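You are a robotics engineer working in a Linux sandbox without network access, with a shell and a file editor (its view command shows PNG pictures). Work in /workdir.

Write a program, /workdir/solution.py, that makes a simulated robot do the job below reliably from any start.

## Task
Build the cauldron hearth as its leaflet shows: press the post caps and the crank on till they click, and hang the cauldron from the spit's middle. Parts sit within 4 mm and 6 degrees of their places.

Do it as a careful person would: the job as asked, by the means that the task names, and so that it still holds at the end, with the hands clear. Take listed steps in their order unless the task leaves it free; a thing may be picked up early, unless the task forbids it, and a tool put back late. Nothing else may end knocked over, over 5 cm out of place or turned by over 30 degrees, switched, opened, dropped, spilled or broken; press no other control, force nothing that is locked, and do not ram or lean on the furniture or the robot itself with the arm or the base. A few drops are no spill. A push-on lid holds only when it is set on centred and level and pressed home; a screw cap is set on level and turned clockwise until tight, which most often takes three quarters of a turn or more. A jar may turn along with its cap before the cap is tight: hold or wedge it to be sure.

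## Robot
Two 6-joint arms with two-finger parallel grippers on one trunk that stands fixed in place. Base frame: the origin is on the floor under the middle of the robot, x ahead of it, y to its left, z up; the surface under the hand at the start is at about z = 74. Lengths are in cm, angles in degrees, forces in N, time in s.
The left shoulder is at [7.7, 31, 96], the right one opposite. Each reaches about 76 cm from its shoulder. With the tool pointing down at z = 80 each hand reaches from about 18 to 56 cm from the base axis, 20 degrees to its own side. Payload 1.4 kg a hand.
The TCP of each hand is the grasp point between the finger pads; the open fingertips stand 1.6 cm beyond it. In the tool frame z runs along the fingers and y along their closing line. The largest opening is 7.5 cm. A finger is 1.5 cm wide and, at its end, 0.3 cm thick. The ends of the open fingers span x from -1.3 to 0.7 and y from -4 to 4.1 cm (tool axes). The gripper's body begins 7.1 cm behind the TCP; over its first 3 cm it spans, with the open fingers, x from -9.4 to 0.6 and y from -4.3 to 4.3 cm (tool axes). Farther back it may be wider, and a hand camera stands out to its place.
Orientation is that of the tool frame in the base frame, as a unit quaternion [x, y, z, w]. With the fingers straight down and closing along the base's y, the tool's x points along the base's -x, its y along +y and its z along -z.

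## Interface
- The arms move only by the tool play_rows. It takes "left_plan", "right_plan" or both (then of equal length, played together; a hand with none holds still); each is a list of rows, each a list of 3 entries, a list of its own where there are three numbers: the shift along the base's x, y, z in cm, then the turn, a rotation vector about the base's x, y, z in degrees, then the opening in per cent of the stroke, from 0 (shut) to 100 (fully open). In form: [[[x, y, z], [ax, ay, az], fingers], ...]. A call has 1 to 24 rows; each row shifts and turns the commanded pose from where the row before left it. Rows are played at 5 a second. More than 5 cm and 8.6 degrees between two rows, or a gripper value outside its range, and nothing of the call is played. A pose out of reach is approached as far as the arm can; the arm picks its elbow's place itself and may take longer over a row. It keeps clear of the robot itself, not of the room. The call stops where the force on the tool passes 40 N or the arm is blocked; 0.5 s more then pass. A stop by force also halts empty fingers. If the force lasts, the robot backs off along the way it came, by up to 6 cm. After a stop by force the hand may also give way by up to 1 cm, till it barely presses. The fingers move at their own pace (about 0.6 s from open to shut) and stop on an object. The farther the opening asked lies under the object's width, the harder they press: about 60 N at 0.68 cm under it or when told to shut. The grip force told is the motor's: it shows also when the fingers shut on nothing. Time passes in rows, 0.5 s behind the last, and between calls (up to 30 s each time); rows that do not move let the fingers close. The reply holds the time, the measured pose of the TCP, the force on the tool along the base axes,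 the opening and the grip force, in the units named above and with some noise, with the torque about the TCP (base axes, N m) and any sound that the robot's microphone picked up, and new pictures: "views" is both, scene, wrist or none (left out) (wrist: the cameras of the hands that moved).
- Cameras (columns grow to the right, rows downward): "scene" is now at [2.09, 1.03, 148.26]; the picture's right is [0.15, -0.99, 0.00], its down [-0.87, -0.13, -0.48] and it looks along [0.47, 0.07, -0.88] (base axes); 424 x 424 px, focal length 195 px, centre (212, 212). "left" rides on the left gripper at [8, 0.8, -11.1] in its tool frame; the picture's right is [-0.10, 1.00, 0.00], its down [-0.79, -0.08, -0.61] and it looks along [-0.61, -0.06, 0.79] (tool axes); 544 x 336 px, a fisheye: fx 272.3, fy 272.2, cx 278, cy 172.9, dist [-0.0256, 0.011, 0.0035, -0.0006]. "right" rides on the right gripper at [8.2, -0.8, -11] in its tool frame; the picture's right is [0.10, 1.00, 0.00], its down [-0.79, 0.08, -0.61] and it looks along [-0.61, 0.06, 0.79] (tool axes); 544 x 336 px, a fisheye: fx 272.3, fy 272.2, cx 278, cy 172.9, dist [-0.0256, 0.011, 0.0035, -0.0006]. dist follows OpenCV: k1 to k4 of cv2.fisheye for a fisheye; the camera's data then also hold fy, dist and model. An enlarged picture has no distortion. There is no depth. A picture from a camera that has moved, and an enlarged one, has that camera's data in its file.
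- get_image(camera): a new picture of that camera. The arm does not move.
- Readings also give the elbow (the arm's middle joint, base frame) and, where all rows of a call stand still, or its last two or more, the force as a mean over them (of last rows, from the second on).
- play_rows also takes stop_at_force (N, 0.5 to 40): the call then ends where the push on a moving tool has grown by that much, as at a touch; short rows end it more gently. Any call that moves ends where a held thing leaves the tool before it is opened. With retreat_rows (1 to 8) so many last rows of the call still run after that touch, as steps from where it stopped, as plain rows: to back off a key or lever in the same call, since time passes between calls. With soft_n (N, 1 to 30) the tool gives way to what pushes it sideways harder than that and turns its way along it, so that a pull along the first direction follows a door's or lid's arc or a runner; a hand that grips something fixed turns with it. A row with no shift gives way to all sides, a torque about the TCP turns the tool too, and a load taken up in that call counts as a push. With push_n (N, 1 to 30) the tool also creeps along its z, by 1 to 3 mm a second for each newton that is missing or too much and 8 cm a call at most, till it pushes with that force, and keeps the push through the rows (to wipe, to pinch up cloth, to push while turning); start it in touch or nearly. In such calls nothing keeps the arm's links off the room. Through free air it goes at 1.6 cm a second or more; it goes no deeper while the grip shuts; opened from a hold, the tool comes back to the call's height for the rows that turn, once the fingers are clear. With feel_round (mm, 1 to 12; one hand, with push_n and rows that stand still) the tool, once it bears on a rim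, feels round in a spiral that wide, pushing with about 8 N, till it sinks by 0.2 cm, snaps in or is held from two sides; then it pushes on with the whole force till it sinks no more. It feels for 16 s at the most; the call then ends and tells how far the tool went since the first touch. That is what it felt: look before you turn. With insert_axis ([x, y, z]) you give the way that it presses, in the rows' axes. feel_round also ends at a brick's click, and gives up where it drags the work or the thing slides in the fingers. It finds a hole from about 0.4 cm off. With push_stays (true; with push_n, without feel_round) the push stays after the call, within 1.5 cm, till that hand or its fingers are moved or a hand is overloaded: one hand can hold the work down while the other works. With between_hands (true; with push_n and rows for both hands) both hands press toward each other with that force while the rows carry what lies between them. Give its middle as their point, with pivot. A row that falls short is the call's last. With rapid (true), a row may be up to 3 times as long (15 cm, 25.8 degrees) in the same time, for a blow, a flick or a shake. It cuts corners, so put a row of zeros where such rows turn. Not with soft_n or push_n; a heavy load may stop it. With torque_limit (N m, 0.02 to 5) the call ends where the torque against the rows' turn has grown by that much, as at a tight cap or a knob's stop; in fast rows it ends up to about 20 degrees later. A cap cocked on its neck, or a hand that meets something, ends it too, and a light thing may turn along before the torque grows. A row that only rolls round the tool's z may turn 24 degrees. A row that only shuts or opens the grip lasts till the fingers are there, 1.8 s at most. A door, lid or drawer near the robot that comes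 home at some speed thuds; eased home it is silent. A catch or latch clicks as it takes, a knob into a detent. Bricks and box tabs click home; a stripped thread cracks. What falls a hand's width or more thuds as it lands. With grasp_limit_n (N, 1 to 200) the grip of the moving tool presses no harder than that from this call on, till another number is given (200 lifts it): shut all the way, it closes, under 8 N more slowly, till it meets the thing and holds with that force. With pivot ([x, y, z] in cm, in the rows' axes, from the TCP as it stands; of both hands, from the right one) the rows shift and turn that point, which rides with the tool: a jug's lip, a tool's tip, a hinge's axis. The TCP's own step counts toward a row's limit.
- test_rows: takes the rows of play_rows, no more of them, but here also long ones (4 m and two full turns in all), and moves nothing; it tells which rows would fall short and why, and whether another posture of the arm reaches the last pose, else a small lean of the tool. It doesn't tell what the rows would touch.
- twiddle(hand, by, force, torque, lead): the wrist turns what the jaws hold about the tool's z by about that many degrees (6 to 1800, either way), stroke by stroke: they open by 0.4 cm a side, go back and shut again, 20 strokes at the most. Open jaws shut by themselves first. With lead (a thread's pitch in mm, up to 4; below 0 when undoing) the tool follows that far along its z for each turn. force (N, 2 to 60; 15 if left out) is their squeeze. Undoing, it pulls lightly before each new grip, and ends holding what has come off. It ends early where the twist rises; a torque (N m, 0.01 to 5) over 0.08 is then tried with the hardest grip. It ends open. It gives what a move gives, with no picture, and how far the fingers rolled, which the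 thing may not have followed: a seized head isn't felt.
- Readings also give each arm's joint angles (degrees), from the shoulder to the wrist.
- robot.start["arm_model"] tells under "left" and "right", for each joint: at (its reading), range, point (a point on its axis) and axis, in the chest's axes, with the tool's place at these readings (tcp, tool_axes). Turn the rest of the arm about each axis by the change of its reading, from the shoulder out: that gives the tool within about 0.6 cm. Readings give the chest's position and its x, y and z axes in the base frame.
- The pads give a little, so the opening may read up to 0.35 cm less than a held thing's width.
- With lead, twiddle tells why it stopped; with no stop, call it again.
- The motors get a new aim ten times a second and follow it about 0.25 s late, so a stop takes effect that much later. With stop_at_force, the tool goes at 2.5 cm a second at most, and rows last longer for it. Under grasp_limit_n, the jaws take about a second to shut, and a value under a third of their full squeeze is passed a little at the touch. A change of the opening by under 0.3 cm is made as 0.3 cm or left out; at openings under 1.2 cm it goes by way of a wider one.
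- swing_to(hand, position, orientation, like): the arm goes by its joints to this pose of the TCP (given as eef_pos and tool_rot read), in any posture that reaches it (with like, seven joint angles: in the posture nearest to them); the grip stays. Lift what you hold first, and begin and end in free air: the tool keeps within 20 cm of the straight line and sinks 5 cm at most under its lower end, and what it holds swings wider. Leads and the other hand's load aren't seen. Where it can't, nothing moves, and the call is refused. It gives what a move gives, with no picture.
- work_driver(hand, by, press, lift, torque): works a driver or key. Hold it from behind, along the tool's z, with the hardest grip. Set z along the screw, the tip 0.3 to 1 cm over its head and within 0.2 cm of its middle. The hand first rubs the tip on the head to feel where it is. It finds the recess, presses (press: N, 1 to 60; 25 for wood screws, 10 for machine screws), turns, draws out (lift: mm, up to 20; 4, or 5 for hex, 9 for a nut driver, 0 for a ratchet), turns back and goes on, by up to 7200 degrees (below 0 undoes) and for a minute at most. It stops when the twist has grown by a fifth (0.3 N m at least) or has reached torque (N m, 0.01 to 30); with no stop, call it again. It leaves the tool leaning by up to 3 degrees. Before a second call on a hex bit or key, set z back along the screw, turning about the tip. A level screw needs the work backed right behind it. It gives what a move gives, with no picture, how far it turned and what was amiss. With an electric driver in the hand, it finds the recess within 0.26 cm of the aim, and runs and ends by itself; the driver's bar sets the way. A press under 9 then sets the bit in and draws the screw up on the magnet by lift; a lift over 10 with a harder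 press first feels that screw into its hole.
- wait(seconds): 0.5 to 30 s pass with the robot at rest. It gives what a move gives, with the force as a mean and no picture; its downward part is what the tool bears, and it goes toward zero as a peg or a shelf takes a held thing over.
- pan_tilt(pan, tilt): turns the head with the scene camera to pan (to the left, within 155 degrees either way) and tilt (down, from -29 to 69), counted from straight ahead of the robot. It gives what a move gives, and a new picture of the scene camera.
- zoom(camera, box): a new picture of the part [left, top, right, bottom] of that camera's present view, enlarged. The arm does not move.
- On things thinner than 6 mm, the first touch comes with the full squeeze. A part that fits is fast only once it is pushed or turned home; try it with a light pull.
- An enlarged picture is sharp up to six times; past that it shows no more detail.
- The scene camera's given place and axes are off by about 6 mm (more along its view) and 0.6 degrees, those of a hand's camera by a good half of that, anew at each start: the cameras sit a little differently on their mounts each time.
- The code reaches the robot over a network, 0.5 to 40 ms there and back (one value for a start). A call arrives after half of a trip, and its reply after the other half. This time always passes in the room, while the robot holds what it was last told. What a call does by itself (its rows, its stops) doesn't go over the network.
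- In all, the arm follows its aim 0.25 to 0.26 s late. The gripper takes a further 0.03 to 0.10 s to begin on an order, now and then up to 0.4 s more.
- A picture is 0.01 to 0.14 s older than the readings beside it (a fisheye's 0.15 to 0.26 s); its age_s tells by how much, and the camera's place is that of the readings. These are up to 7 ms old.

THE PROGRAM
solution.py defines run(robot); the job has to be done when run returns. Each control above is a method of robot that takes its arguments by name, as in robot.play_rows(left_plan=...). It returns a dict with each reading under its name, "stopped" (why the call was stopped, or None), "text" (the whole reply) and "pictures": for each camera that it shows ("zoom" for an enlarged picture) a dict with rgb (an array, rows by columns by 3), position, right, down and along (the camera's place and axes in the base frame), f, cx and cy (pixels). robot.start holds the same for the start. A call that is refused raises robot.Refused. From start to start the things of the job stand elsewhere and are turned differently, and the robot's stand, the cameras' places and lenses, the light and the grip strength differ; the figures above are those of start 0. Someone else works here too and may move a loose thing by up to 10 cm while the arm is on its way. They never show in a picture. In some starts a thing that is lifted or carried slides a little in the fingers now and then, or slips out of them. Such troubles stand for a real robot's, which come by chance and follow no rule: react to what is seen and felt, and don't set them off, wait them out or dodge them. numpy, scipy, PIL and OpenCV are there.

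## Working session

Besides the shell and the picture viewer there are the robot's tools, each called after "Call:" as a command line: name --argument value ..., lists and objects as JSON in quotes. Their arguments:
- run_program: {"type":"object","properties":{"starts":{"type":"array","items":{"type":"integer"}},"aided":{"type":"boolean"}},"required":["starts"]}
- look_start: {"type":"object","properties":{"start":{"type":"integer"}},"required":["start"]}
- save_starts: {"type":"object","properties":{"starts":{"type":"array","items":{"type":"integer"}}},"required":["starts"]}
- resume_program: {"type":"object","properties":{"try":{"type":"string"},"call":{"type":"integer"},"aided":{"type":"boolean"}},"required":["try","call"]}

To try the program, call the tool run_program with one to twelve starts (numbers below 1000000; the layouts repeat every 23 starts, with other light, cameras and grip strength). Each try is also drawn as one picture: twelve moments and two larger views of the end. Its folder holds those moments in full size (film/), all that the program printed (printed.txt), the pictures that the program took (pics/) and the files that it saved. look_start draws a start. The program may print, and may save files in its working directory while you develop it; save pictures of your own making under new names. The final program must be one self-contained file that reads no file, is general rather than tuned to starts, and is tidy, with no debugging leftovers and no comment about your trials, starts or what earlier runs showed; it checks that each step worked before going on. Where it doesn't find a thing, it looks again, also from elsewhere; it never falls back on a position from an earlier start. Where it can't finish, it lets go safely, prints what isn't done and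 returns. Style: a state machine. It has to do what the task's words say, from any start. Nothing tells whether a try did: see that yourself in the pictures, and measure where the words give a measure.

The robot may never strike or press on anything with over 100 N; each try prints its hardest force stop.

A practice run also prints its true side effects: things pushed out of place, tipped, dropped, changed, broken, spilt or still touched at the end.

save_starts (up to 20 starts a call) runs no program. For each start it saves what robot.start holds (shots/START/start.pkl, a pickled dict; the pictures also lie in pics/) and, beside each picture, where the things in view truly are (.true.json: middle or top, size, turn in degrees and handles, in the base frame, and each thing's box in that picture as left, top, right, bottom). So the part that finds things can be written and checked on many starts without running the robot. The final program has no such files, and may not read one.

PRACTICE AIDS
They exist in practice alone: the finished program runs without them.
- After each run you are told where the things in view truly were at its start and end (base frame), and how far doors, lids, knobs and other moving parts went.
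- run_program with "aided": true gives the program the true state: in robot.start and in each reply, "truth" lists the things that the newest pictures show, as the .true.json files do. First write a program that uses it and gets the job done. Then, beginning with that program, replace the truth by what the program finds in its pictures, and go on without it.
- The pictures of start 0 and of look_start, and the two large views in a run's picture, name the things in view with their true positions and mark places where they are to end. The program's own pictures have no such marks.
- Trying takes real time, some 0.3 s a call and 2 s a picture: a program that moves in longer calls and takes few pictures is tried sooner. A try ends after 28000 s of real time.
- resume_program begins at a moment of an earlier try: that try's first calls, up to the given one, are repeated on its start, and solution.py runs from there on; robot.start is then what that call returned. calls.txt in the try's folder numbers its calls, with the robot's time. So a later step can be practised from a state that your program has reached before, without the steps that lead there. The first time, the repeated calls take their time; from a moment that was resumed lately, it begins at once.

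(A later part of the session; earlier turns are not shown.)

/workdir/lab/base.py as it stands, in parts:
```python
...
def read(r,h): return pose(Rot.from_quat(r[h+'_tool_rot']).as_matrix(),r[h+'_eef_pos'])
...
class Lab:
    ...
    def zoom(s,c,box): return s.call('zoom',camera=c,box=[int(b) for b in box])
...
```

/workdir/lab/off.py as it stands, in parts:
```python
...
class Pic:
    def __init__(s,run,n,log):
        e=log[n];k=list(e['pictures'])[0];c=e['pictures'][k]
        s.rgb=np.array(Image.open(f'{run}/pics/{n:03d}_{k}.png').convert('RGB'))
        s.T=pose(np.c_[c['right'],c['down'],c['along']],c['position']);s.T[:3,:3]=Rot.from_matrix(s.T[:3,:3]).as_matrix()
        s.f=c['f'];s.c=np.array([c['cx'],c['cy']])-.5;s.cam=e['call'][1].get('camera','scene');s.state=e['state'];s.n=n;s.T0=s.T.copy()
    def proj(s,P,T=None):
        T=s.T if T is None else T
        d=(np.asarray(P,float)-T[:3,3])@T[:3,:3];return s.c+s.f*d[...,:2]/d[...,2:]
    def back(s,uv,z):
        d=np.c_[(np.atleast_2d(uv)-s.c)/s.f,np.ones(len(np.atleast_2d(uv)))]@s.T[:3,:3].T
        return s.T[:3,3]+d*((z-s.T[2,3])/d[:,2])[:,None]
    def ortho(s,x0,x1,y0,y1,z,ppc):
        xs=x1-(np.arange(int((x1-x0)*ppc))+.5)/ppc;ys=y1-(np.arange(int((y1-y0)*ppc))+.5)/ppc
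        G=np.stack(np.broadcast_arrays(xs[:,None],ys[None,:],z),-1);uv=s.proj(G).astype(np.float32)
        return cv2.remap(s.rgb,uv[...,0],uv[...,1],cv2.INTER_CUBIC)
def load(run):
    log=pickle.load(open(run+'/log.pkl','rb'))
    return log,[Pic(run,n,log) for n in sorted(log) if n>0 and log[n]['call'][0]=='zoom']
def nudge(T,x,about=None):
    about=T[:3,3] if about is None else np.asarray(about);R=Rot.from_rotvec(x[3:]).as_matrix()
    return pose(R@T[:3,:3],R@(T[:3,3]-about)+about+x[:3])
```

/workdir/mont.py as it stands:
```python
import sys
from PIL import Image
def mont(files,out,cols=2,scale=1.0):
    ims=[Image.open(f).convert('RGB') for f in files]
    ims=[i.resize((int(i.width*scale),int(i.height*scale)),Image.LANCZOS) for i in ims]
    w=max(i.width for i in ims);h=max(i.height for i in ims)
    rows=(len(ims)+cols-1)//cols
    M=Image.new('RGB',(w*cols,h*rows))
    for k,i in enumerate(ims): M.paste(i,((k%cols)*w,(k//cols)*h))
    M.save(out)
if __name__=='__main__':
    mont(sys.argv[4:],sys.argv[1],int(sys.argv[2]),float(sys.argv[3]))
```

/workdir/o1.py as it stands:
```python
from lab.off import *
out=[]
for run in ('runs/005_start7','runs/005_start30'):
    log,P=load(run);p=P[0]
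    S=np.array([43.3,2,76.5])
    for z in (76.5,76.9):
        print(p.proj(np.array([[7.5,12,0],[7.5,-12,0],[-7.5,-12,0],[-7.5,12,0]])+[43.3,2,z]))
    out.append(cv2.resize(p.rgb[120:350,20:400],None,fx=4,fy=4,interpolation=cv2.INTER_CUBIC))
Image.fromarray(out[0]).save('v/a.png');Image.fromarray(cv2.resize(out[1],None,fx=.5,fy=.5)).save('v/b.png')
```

View /workdir/v/a.png

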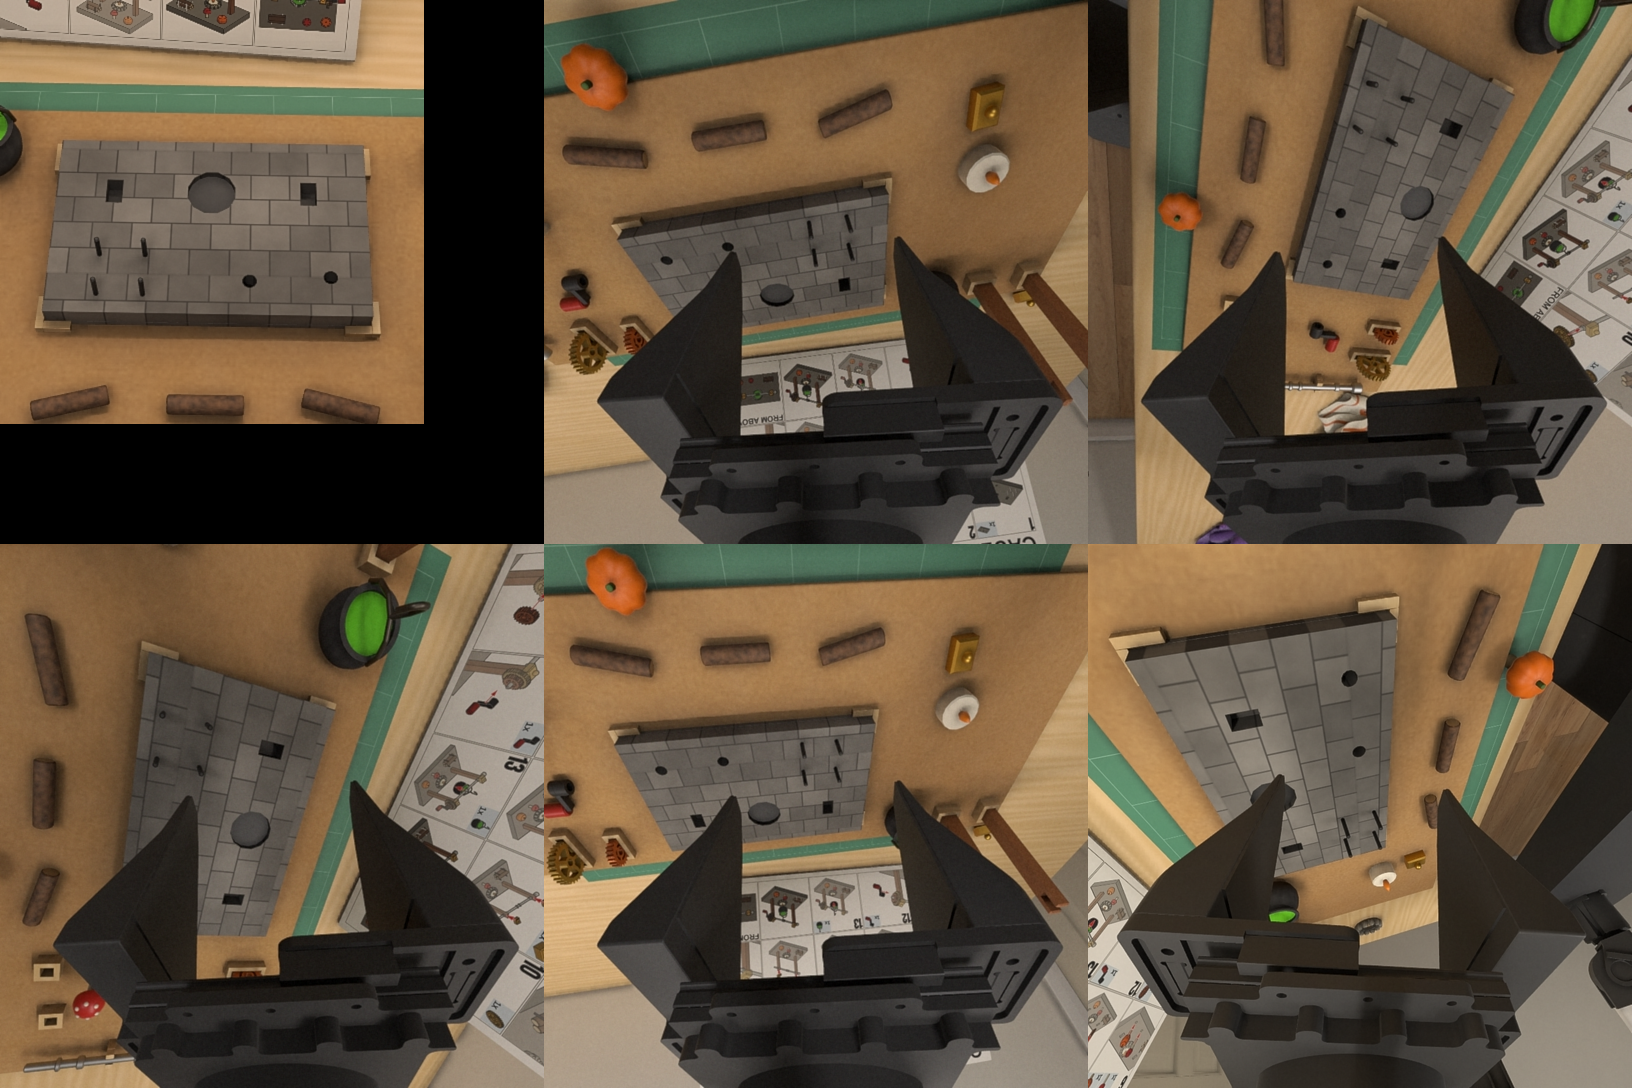

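View /workdir/v/b.png

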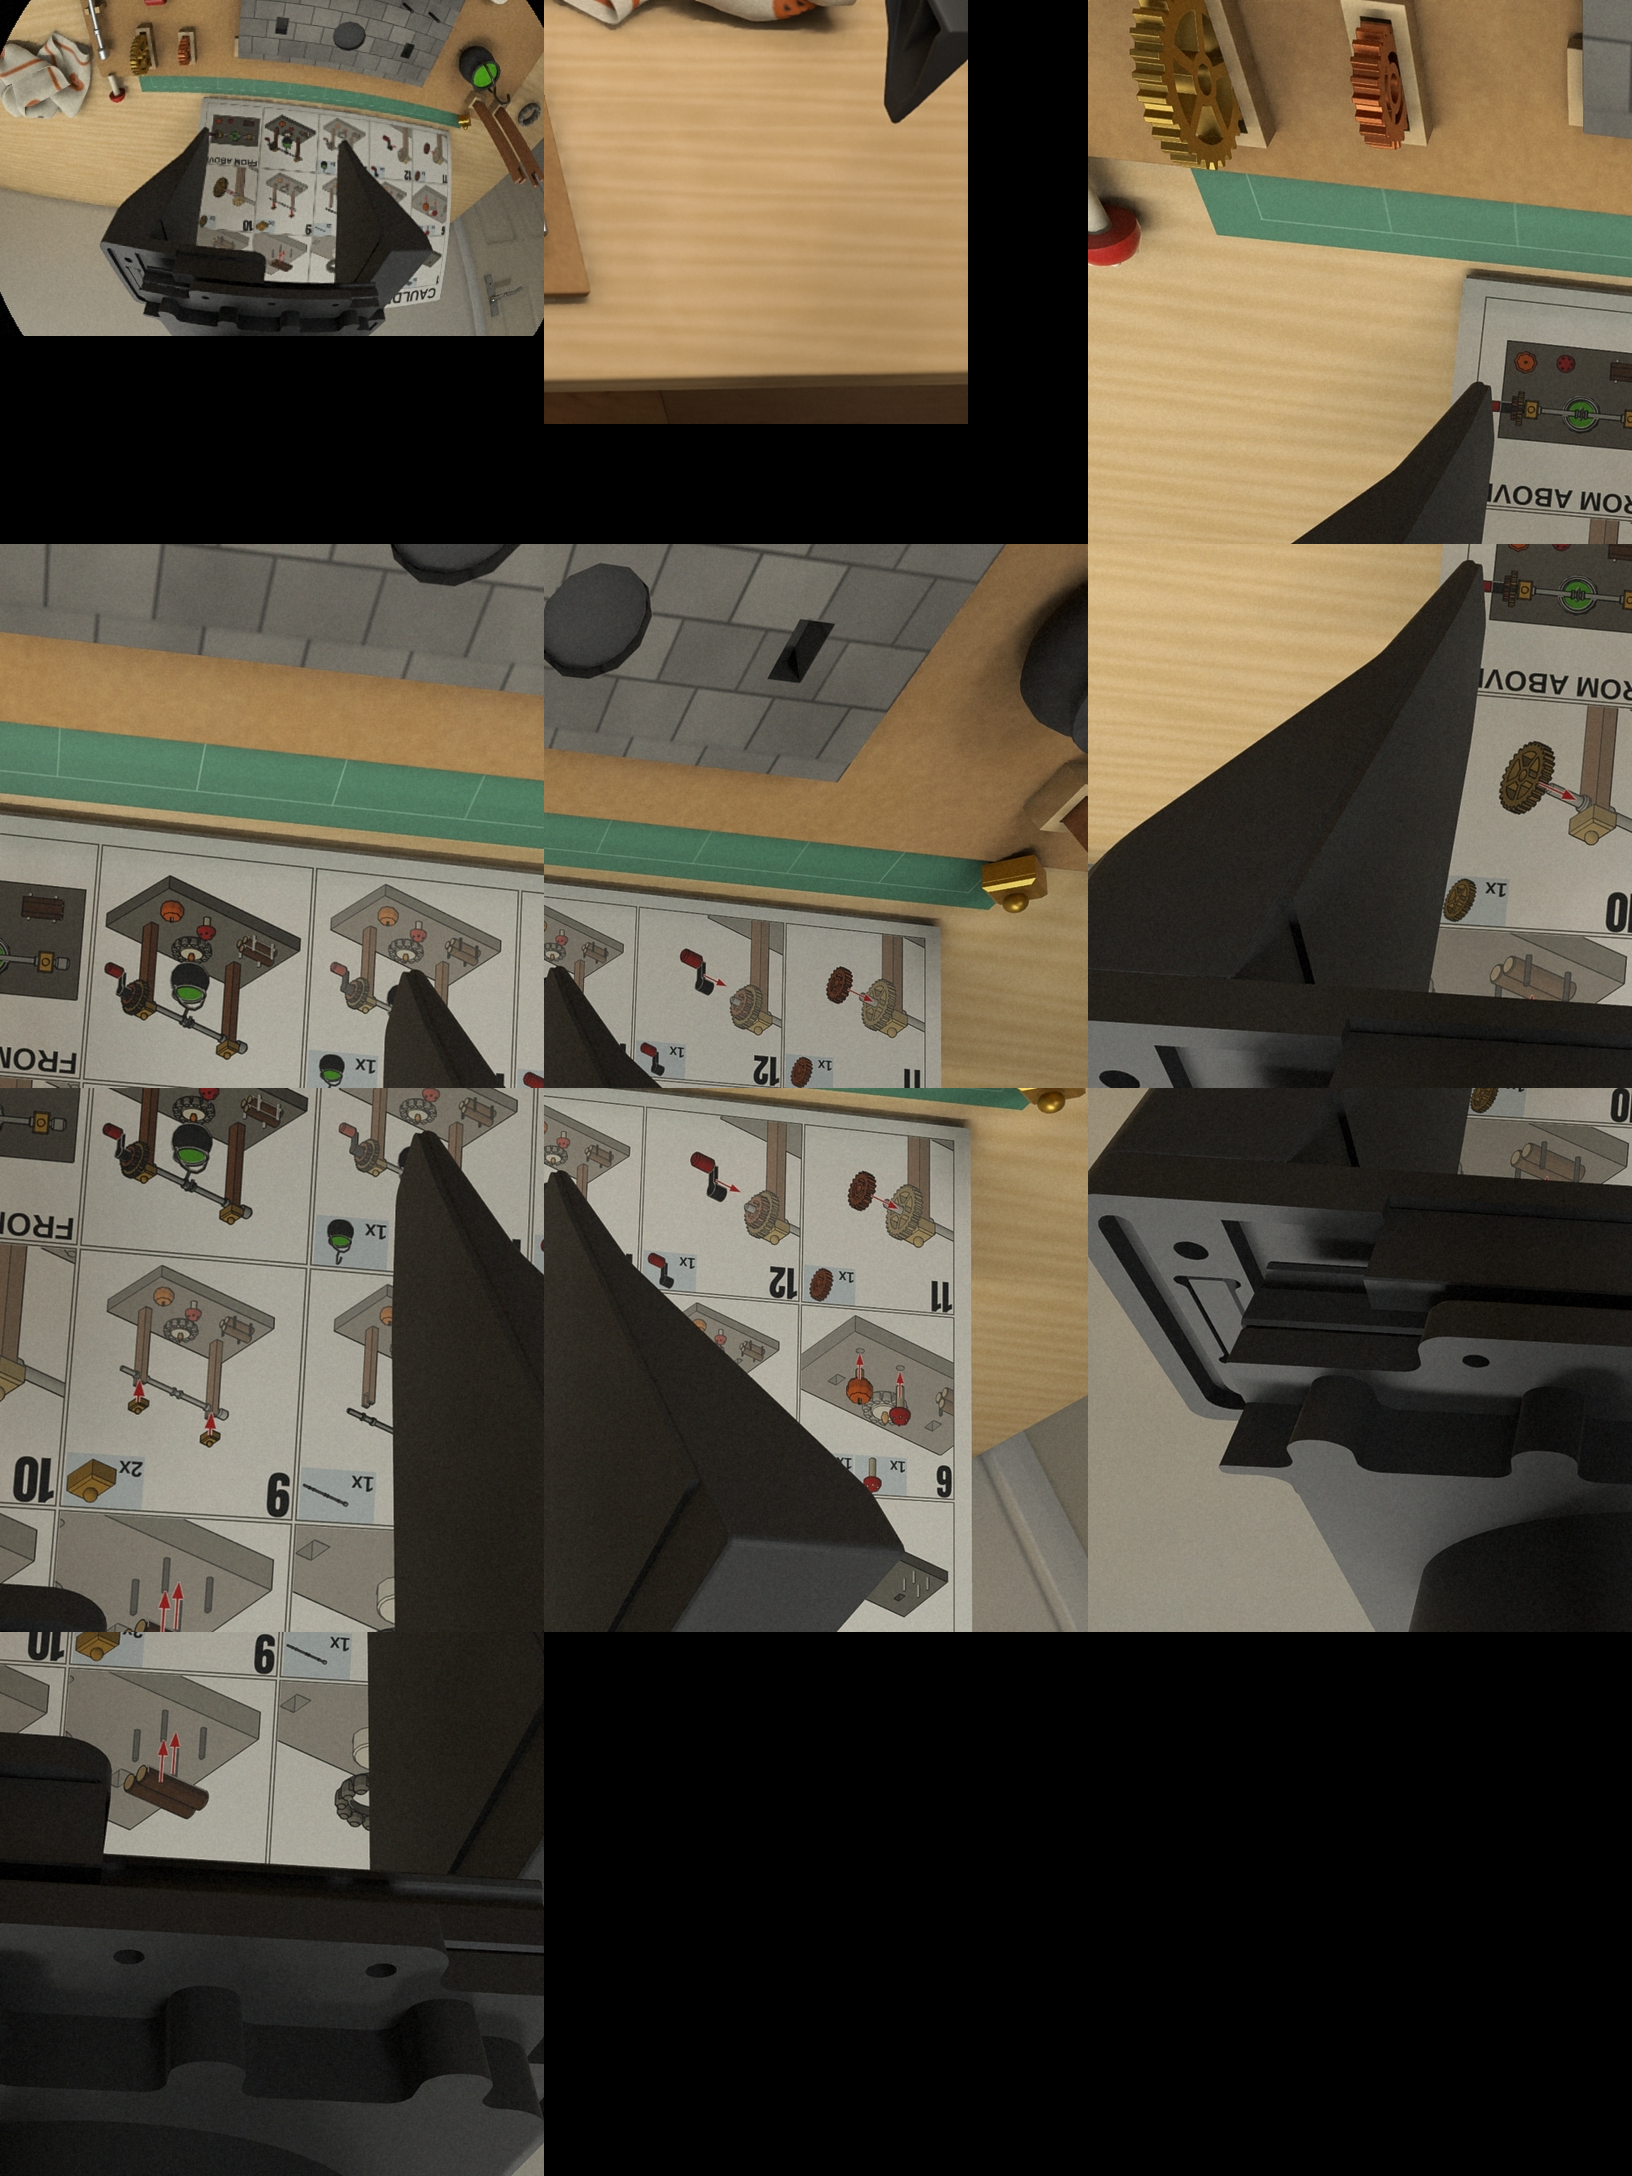

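```bash
cd /workdir; rm v/*.png; sed -n 5,14p runs/005_start7/calls.txt; ls runs/005_start7/pics/*zoom.png | wc -l;  ls runs/005_start7/pics/*zoom.png | sed 's/.*pics.//' | tr '\n' ' '; grep -c zoom runs/005_start7/calls.txt
```

```text
5 6.0 s zoom
6 9.0 s play_rows
7 10.7 s play_rows
8 10.7 s zoom
9 13.5 s play_rows
10 13.5 s zoom
11 15.2 s play_rows
12 15.2 s zoom
13 18.4 s play_rows
14 18.4 s zoom
54
004_zoom.png 005_zoom.png 008_zoom.png 011_zoom.png 013_zoom.png 015_zoom.png 018_zoom.png 020_zoom.png 022_zoom.png 025_zoom.png 027_zoom.png 029_zoom.png 032_zoom.png 034_zoom.png 037_zoom.png 039_zoom.png 042_zoom.png 044_zoom.png 046_zoom.png 049_zoom.png 051_zoom.png 053_zoom.png 056_zoom.png 058_zoom.png 060_zoom.png 063_zoom.png 065_zoom.png 067_zoom.png 074_zoom.png 076_zoom.png 079_zoom.png 081_zoom.png 084_zoom.png 086_zoom.png 088_zoom.png 091_zoom.png 093_zoom.png 095_zoom.png 098_zoom.png 100_zoom.png 102_zoom.png 105_zoom.png 107_zoom.png 109_zoom.png 112_zoom.png 114_zoom.png 116_zoom.png 119_zoom.png 121_zoom.png 123_zoom.png 125_zoom.png 128_zoom.png 130_zoom.png 132_zoom.png 54
```

```bash
cd /workdir; python3 - <<'EOF'
s=open('lab/off.py').read()
s=s.replace("def __init__(s,run,n,log):","def __init__(s,fn,n,log):").replace("f'{run}/pics/{n:03d}_{k}.png'","fn")
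s=s.replace("    return log,[Pic(run,n,log) for n in sorted(log) if n>0 and log[n]['call'][0]=='zoom']","    F=sorted(glob.glob(run+'/pics/*zoom.png'),key=lambda f:int(f.split('/')[-1].split('_')[0]))\n    return log,[Pic(f,n,log) for f,n in zip(F,[n for n in sorted(log) if n>0 and log[n]['call'][0]=='zoom'])]")
open('lab/off.py','w').write(s)
s=open('o1.py').read()
s=s.replace("fx=4,fy=4","fx=3,fy=3")
open('o1.py','w').write(s)
EOF
python3 o1.py && python3 mont.py v/c.png 1 1.0 v/a.png v/b.png
```

```text
[[ 64.98 138.31]
 [363.93 138.28]
 [376.48 309.39]
 [ 47.45 309.43]]
[[ 64.29 135.53]
 [364.42 135.5 ]
 [377.07 307.07]
 [ 46.62 307.11]]
[[ 55.02 126.91]
 [382.2  127.26]
 [395.78 314.65]
 [ 35.53 314.22]]
[[ 54.28 123.87]
 [382.74 124.22]
 [396.43 312.11]
 [ 34.62 311.68]]
```

View /workdir/v/c.png

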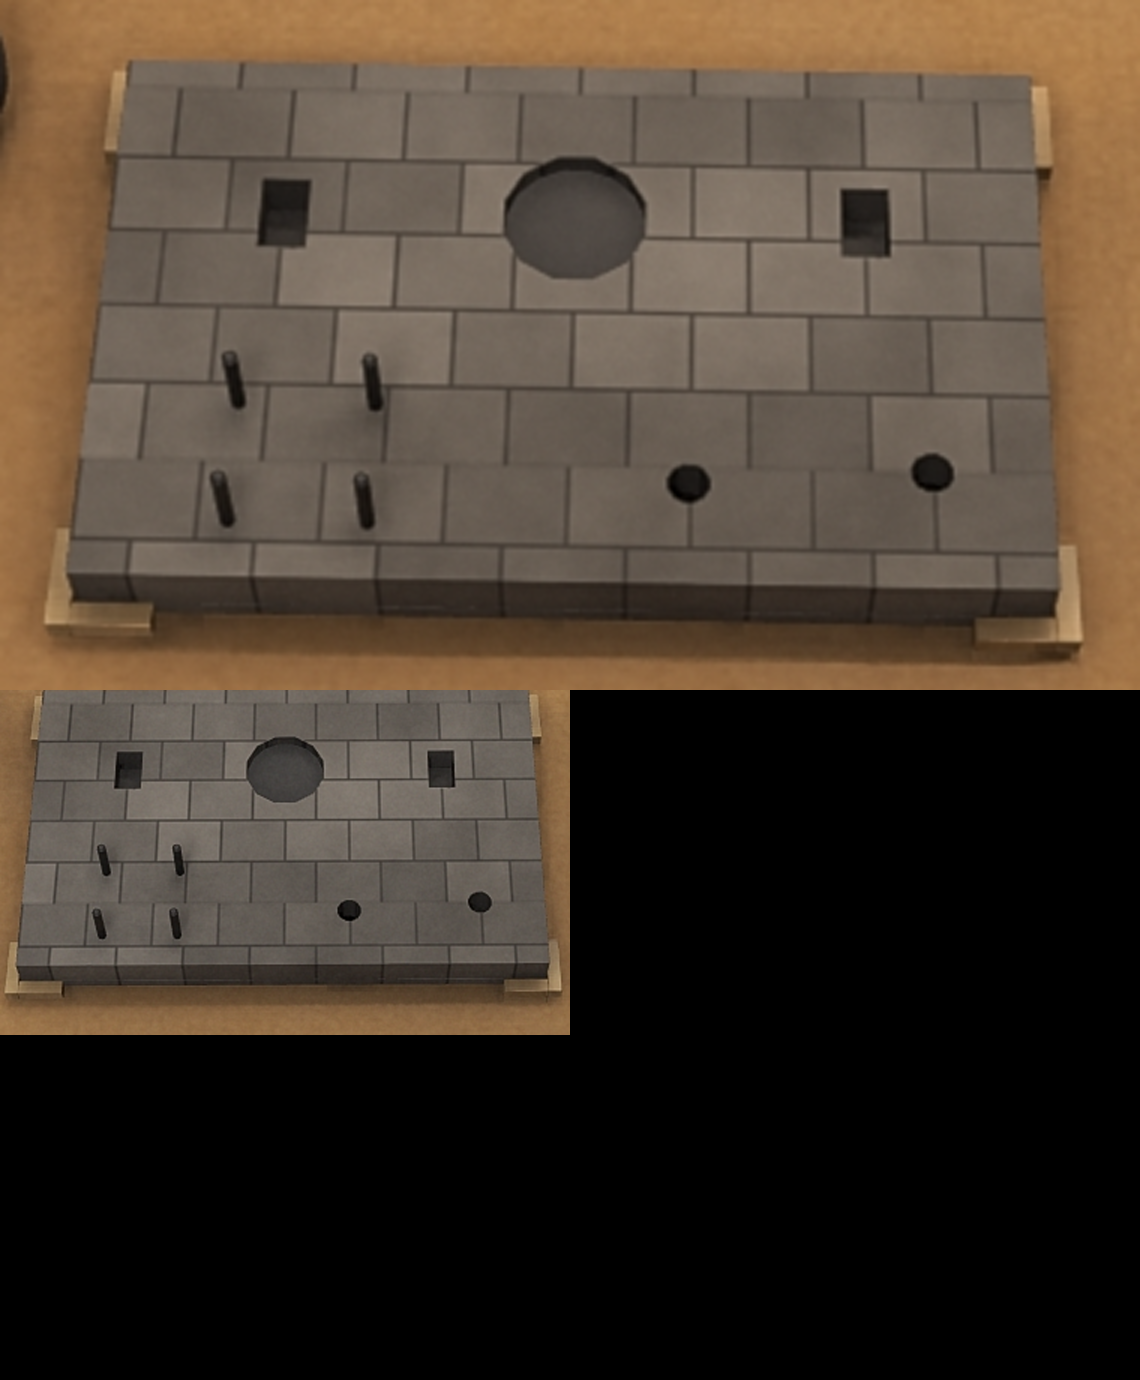

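```bash
cd /workdir; cat > o2.py <<'EOF'
from lab.off import *
log,P=load('runs/005_start7');p=P[0]
uv=(np.array([[128,60],[1032,76],[1059,590],[68,571]])+.5)/3-.5+[20,120]
C=np.array([[7.5,12,0],[7.5,-12,0],[-7.5,-12,0],[-7.5,12,0]])+[43.3,2,76.9]
r=least_squares(lambda x:(p.proj(C,nudge(p.T,x))-uv).ravel(),np.zeros(6));print(r.x[:3],np.degrees(r.x[3:]),r.fun)
p.T=nudge(p.T,r.x)
o=p.ortho(43.3-7.5,43.3+7.5,2-12,2+12,76.9,50);g=o.mean(2)
from scipy.ndimage import gaussian_filter1d as gf
from scipy.signal import find_peaks
rows=gf(g.mean(1),2,order=2);pk,_=find_peaks(rows,height=rows.max()*.15);print('rows X',7.5-(pk+.5)/50,rows[pk])
b=np.r_[0,pk,750]
for a,c in zip(b[:-1],b[1:]):
    if c-a<25: continue
    col=gf(np.median(g[a+8:c-8],0),2,order=2);k,_=find_peaks(col,height=.4,distance=40);print('%.1f'%(7.5-(a+c)/100),12-(k+.5)/50)
f=lambda q:(np.array(q)+.5)/3-.5+[20,120]
print(p.back(f([[263,180],[311,180],[305,247],[257,246],[842,189],[889,190],[891,257],[841,256],[503,216],[648,216],[576,155],[576,281],[667,483],[711,483],[689,464],[689,502],[911,472],[954,472],[932,453],[932,492],[238,401],[375,403],[227,519],[366,521]]),76.9)[:,:2]-[43.3,2])
print(p.back(f([[229,357],[370,359],[218,477],[361,479]]),79.5)[:,:2]-[43.3,2])
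EOF
python3 o2.py
```

```text
[-0.45  0.16 -0.31] [-0.74 -0.74  0.8 ] [ 0.66 -0.27 -0.58  0.01  0.35 -0.05 -0.43  0.28]
rows X [ 4.47  2.23  0.01 -2.23 -6.57] [1.63 1.53 2.14 1.8  1.76]
6.0 [ 10.57   7.57   4.55   1.55  -1.47  -4.47  -7.47 -10.49 -11.91]
3.4 [ 9.01  8.11  6.99  6.01  2.99  1.79 -1.73 -3.03 -6.03 -6.93 -8.05 -9.05]
1.1 [ 10.57   7.57   4.55   1.55   0.71  -0.65  -1.47  -4.47  -7.47 -10.49]
-1.1 [ 9.01  6.01  2.99 -0.01 -3.03 -6.05 -9.05]
-4.4 [ 10.55   9.03   7.55   5.99   4.93   2.99   1.53  -0.01  -1.47  -3.03  -4.47  -6.03  -7.47  -9.05 -10.51]
-7.0 [ 10.57   7.55   4.55   1.55  -1.47  -4.47  -7.49 -10.51 -11.93]
[[ 3.78  8.16]
 [ 3.8   6.91]
 [ 1.77  6.92]
 [ 1.77  8.15]
 [ 3.83 -6.92]
 [ 3.83 -8.14]
 [ 1.79 -8.14]
 [ 1.79 -6.86]
 [ 2.81  1.88]
 [ 2.89 -1.88]
 [ 4.73  0.04]
 [ 0.9  -0.07]
 [-4.81 -2.46]
 [-4.79 -3.55]
 [-4.28 -3.  ]
 [-5.32 -3.01]
 [-4.38 -8.48]
 [-4.36 -9.55]
 [-3.85 -9.02]
 [-4.93 -8.98]
 [-2.75  8.26]
 [-2.73  4.85]
 [-6.01  8.26]
 [-6.    4.87]]
[[-2.94  8.22]
 [-2.92  4.8 ]
 [-6.19  8.2 ]
 [-6.17  4.81]]
```

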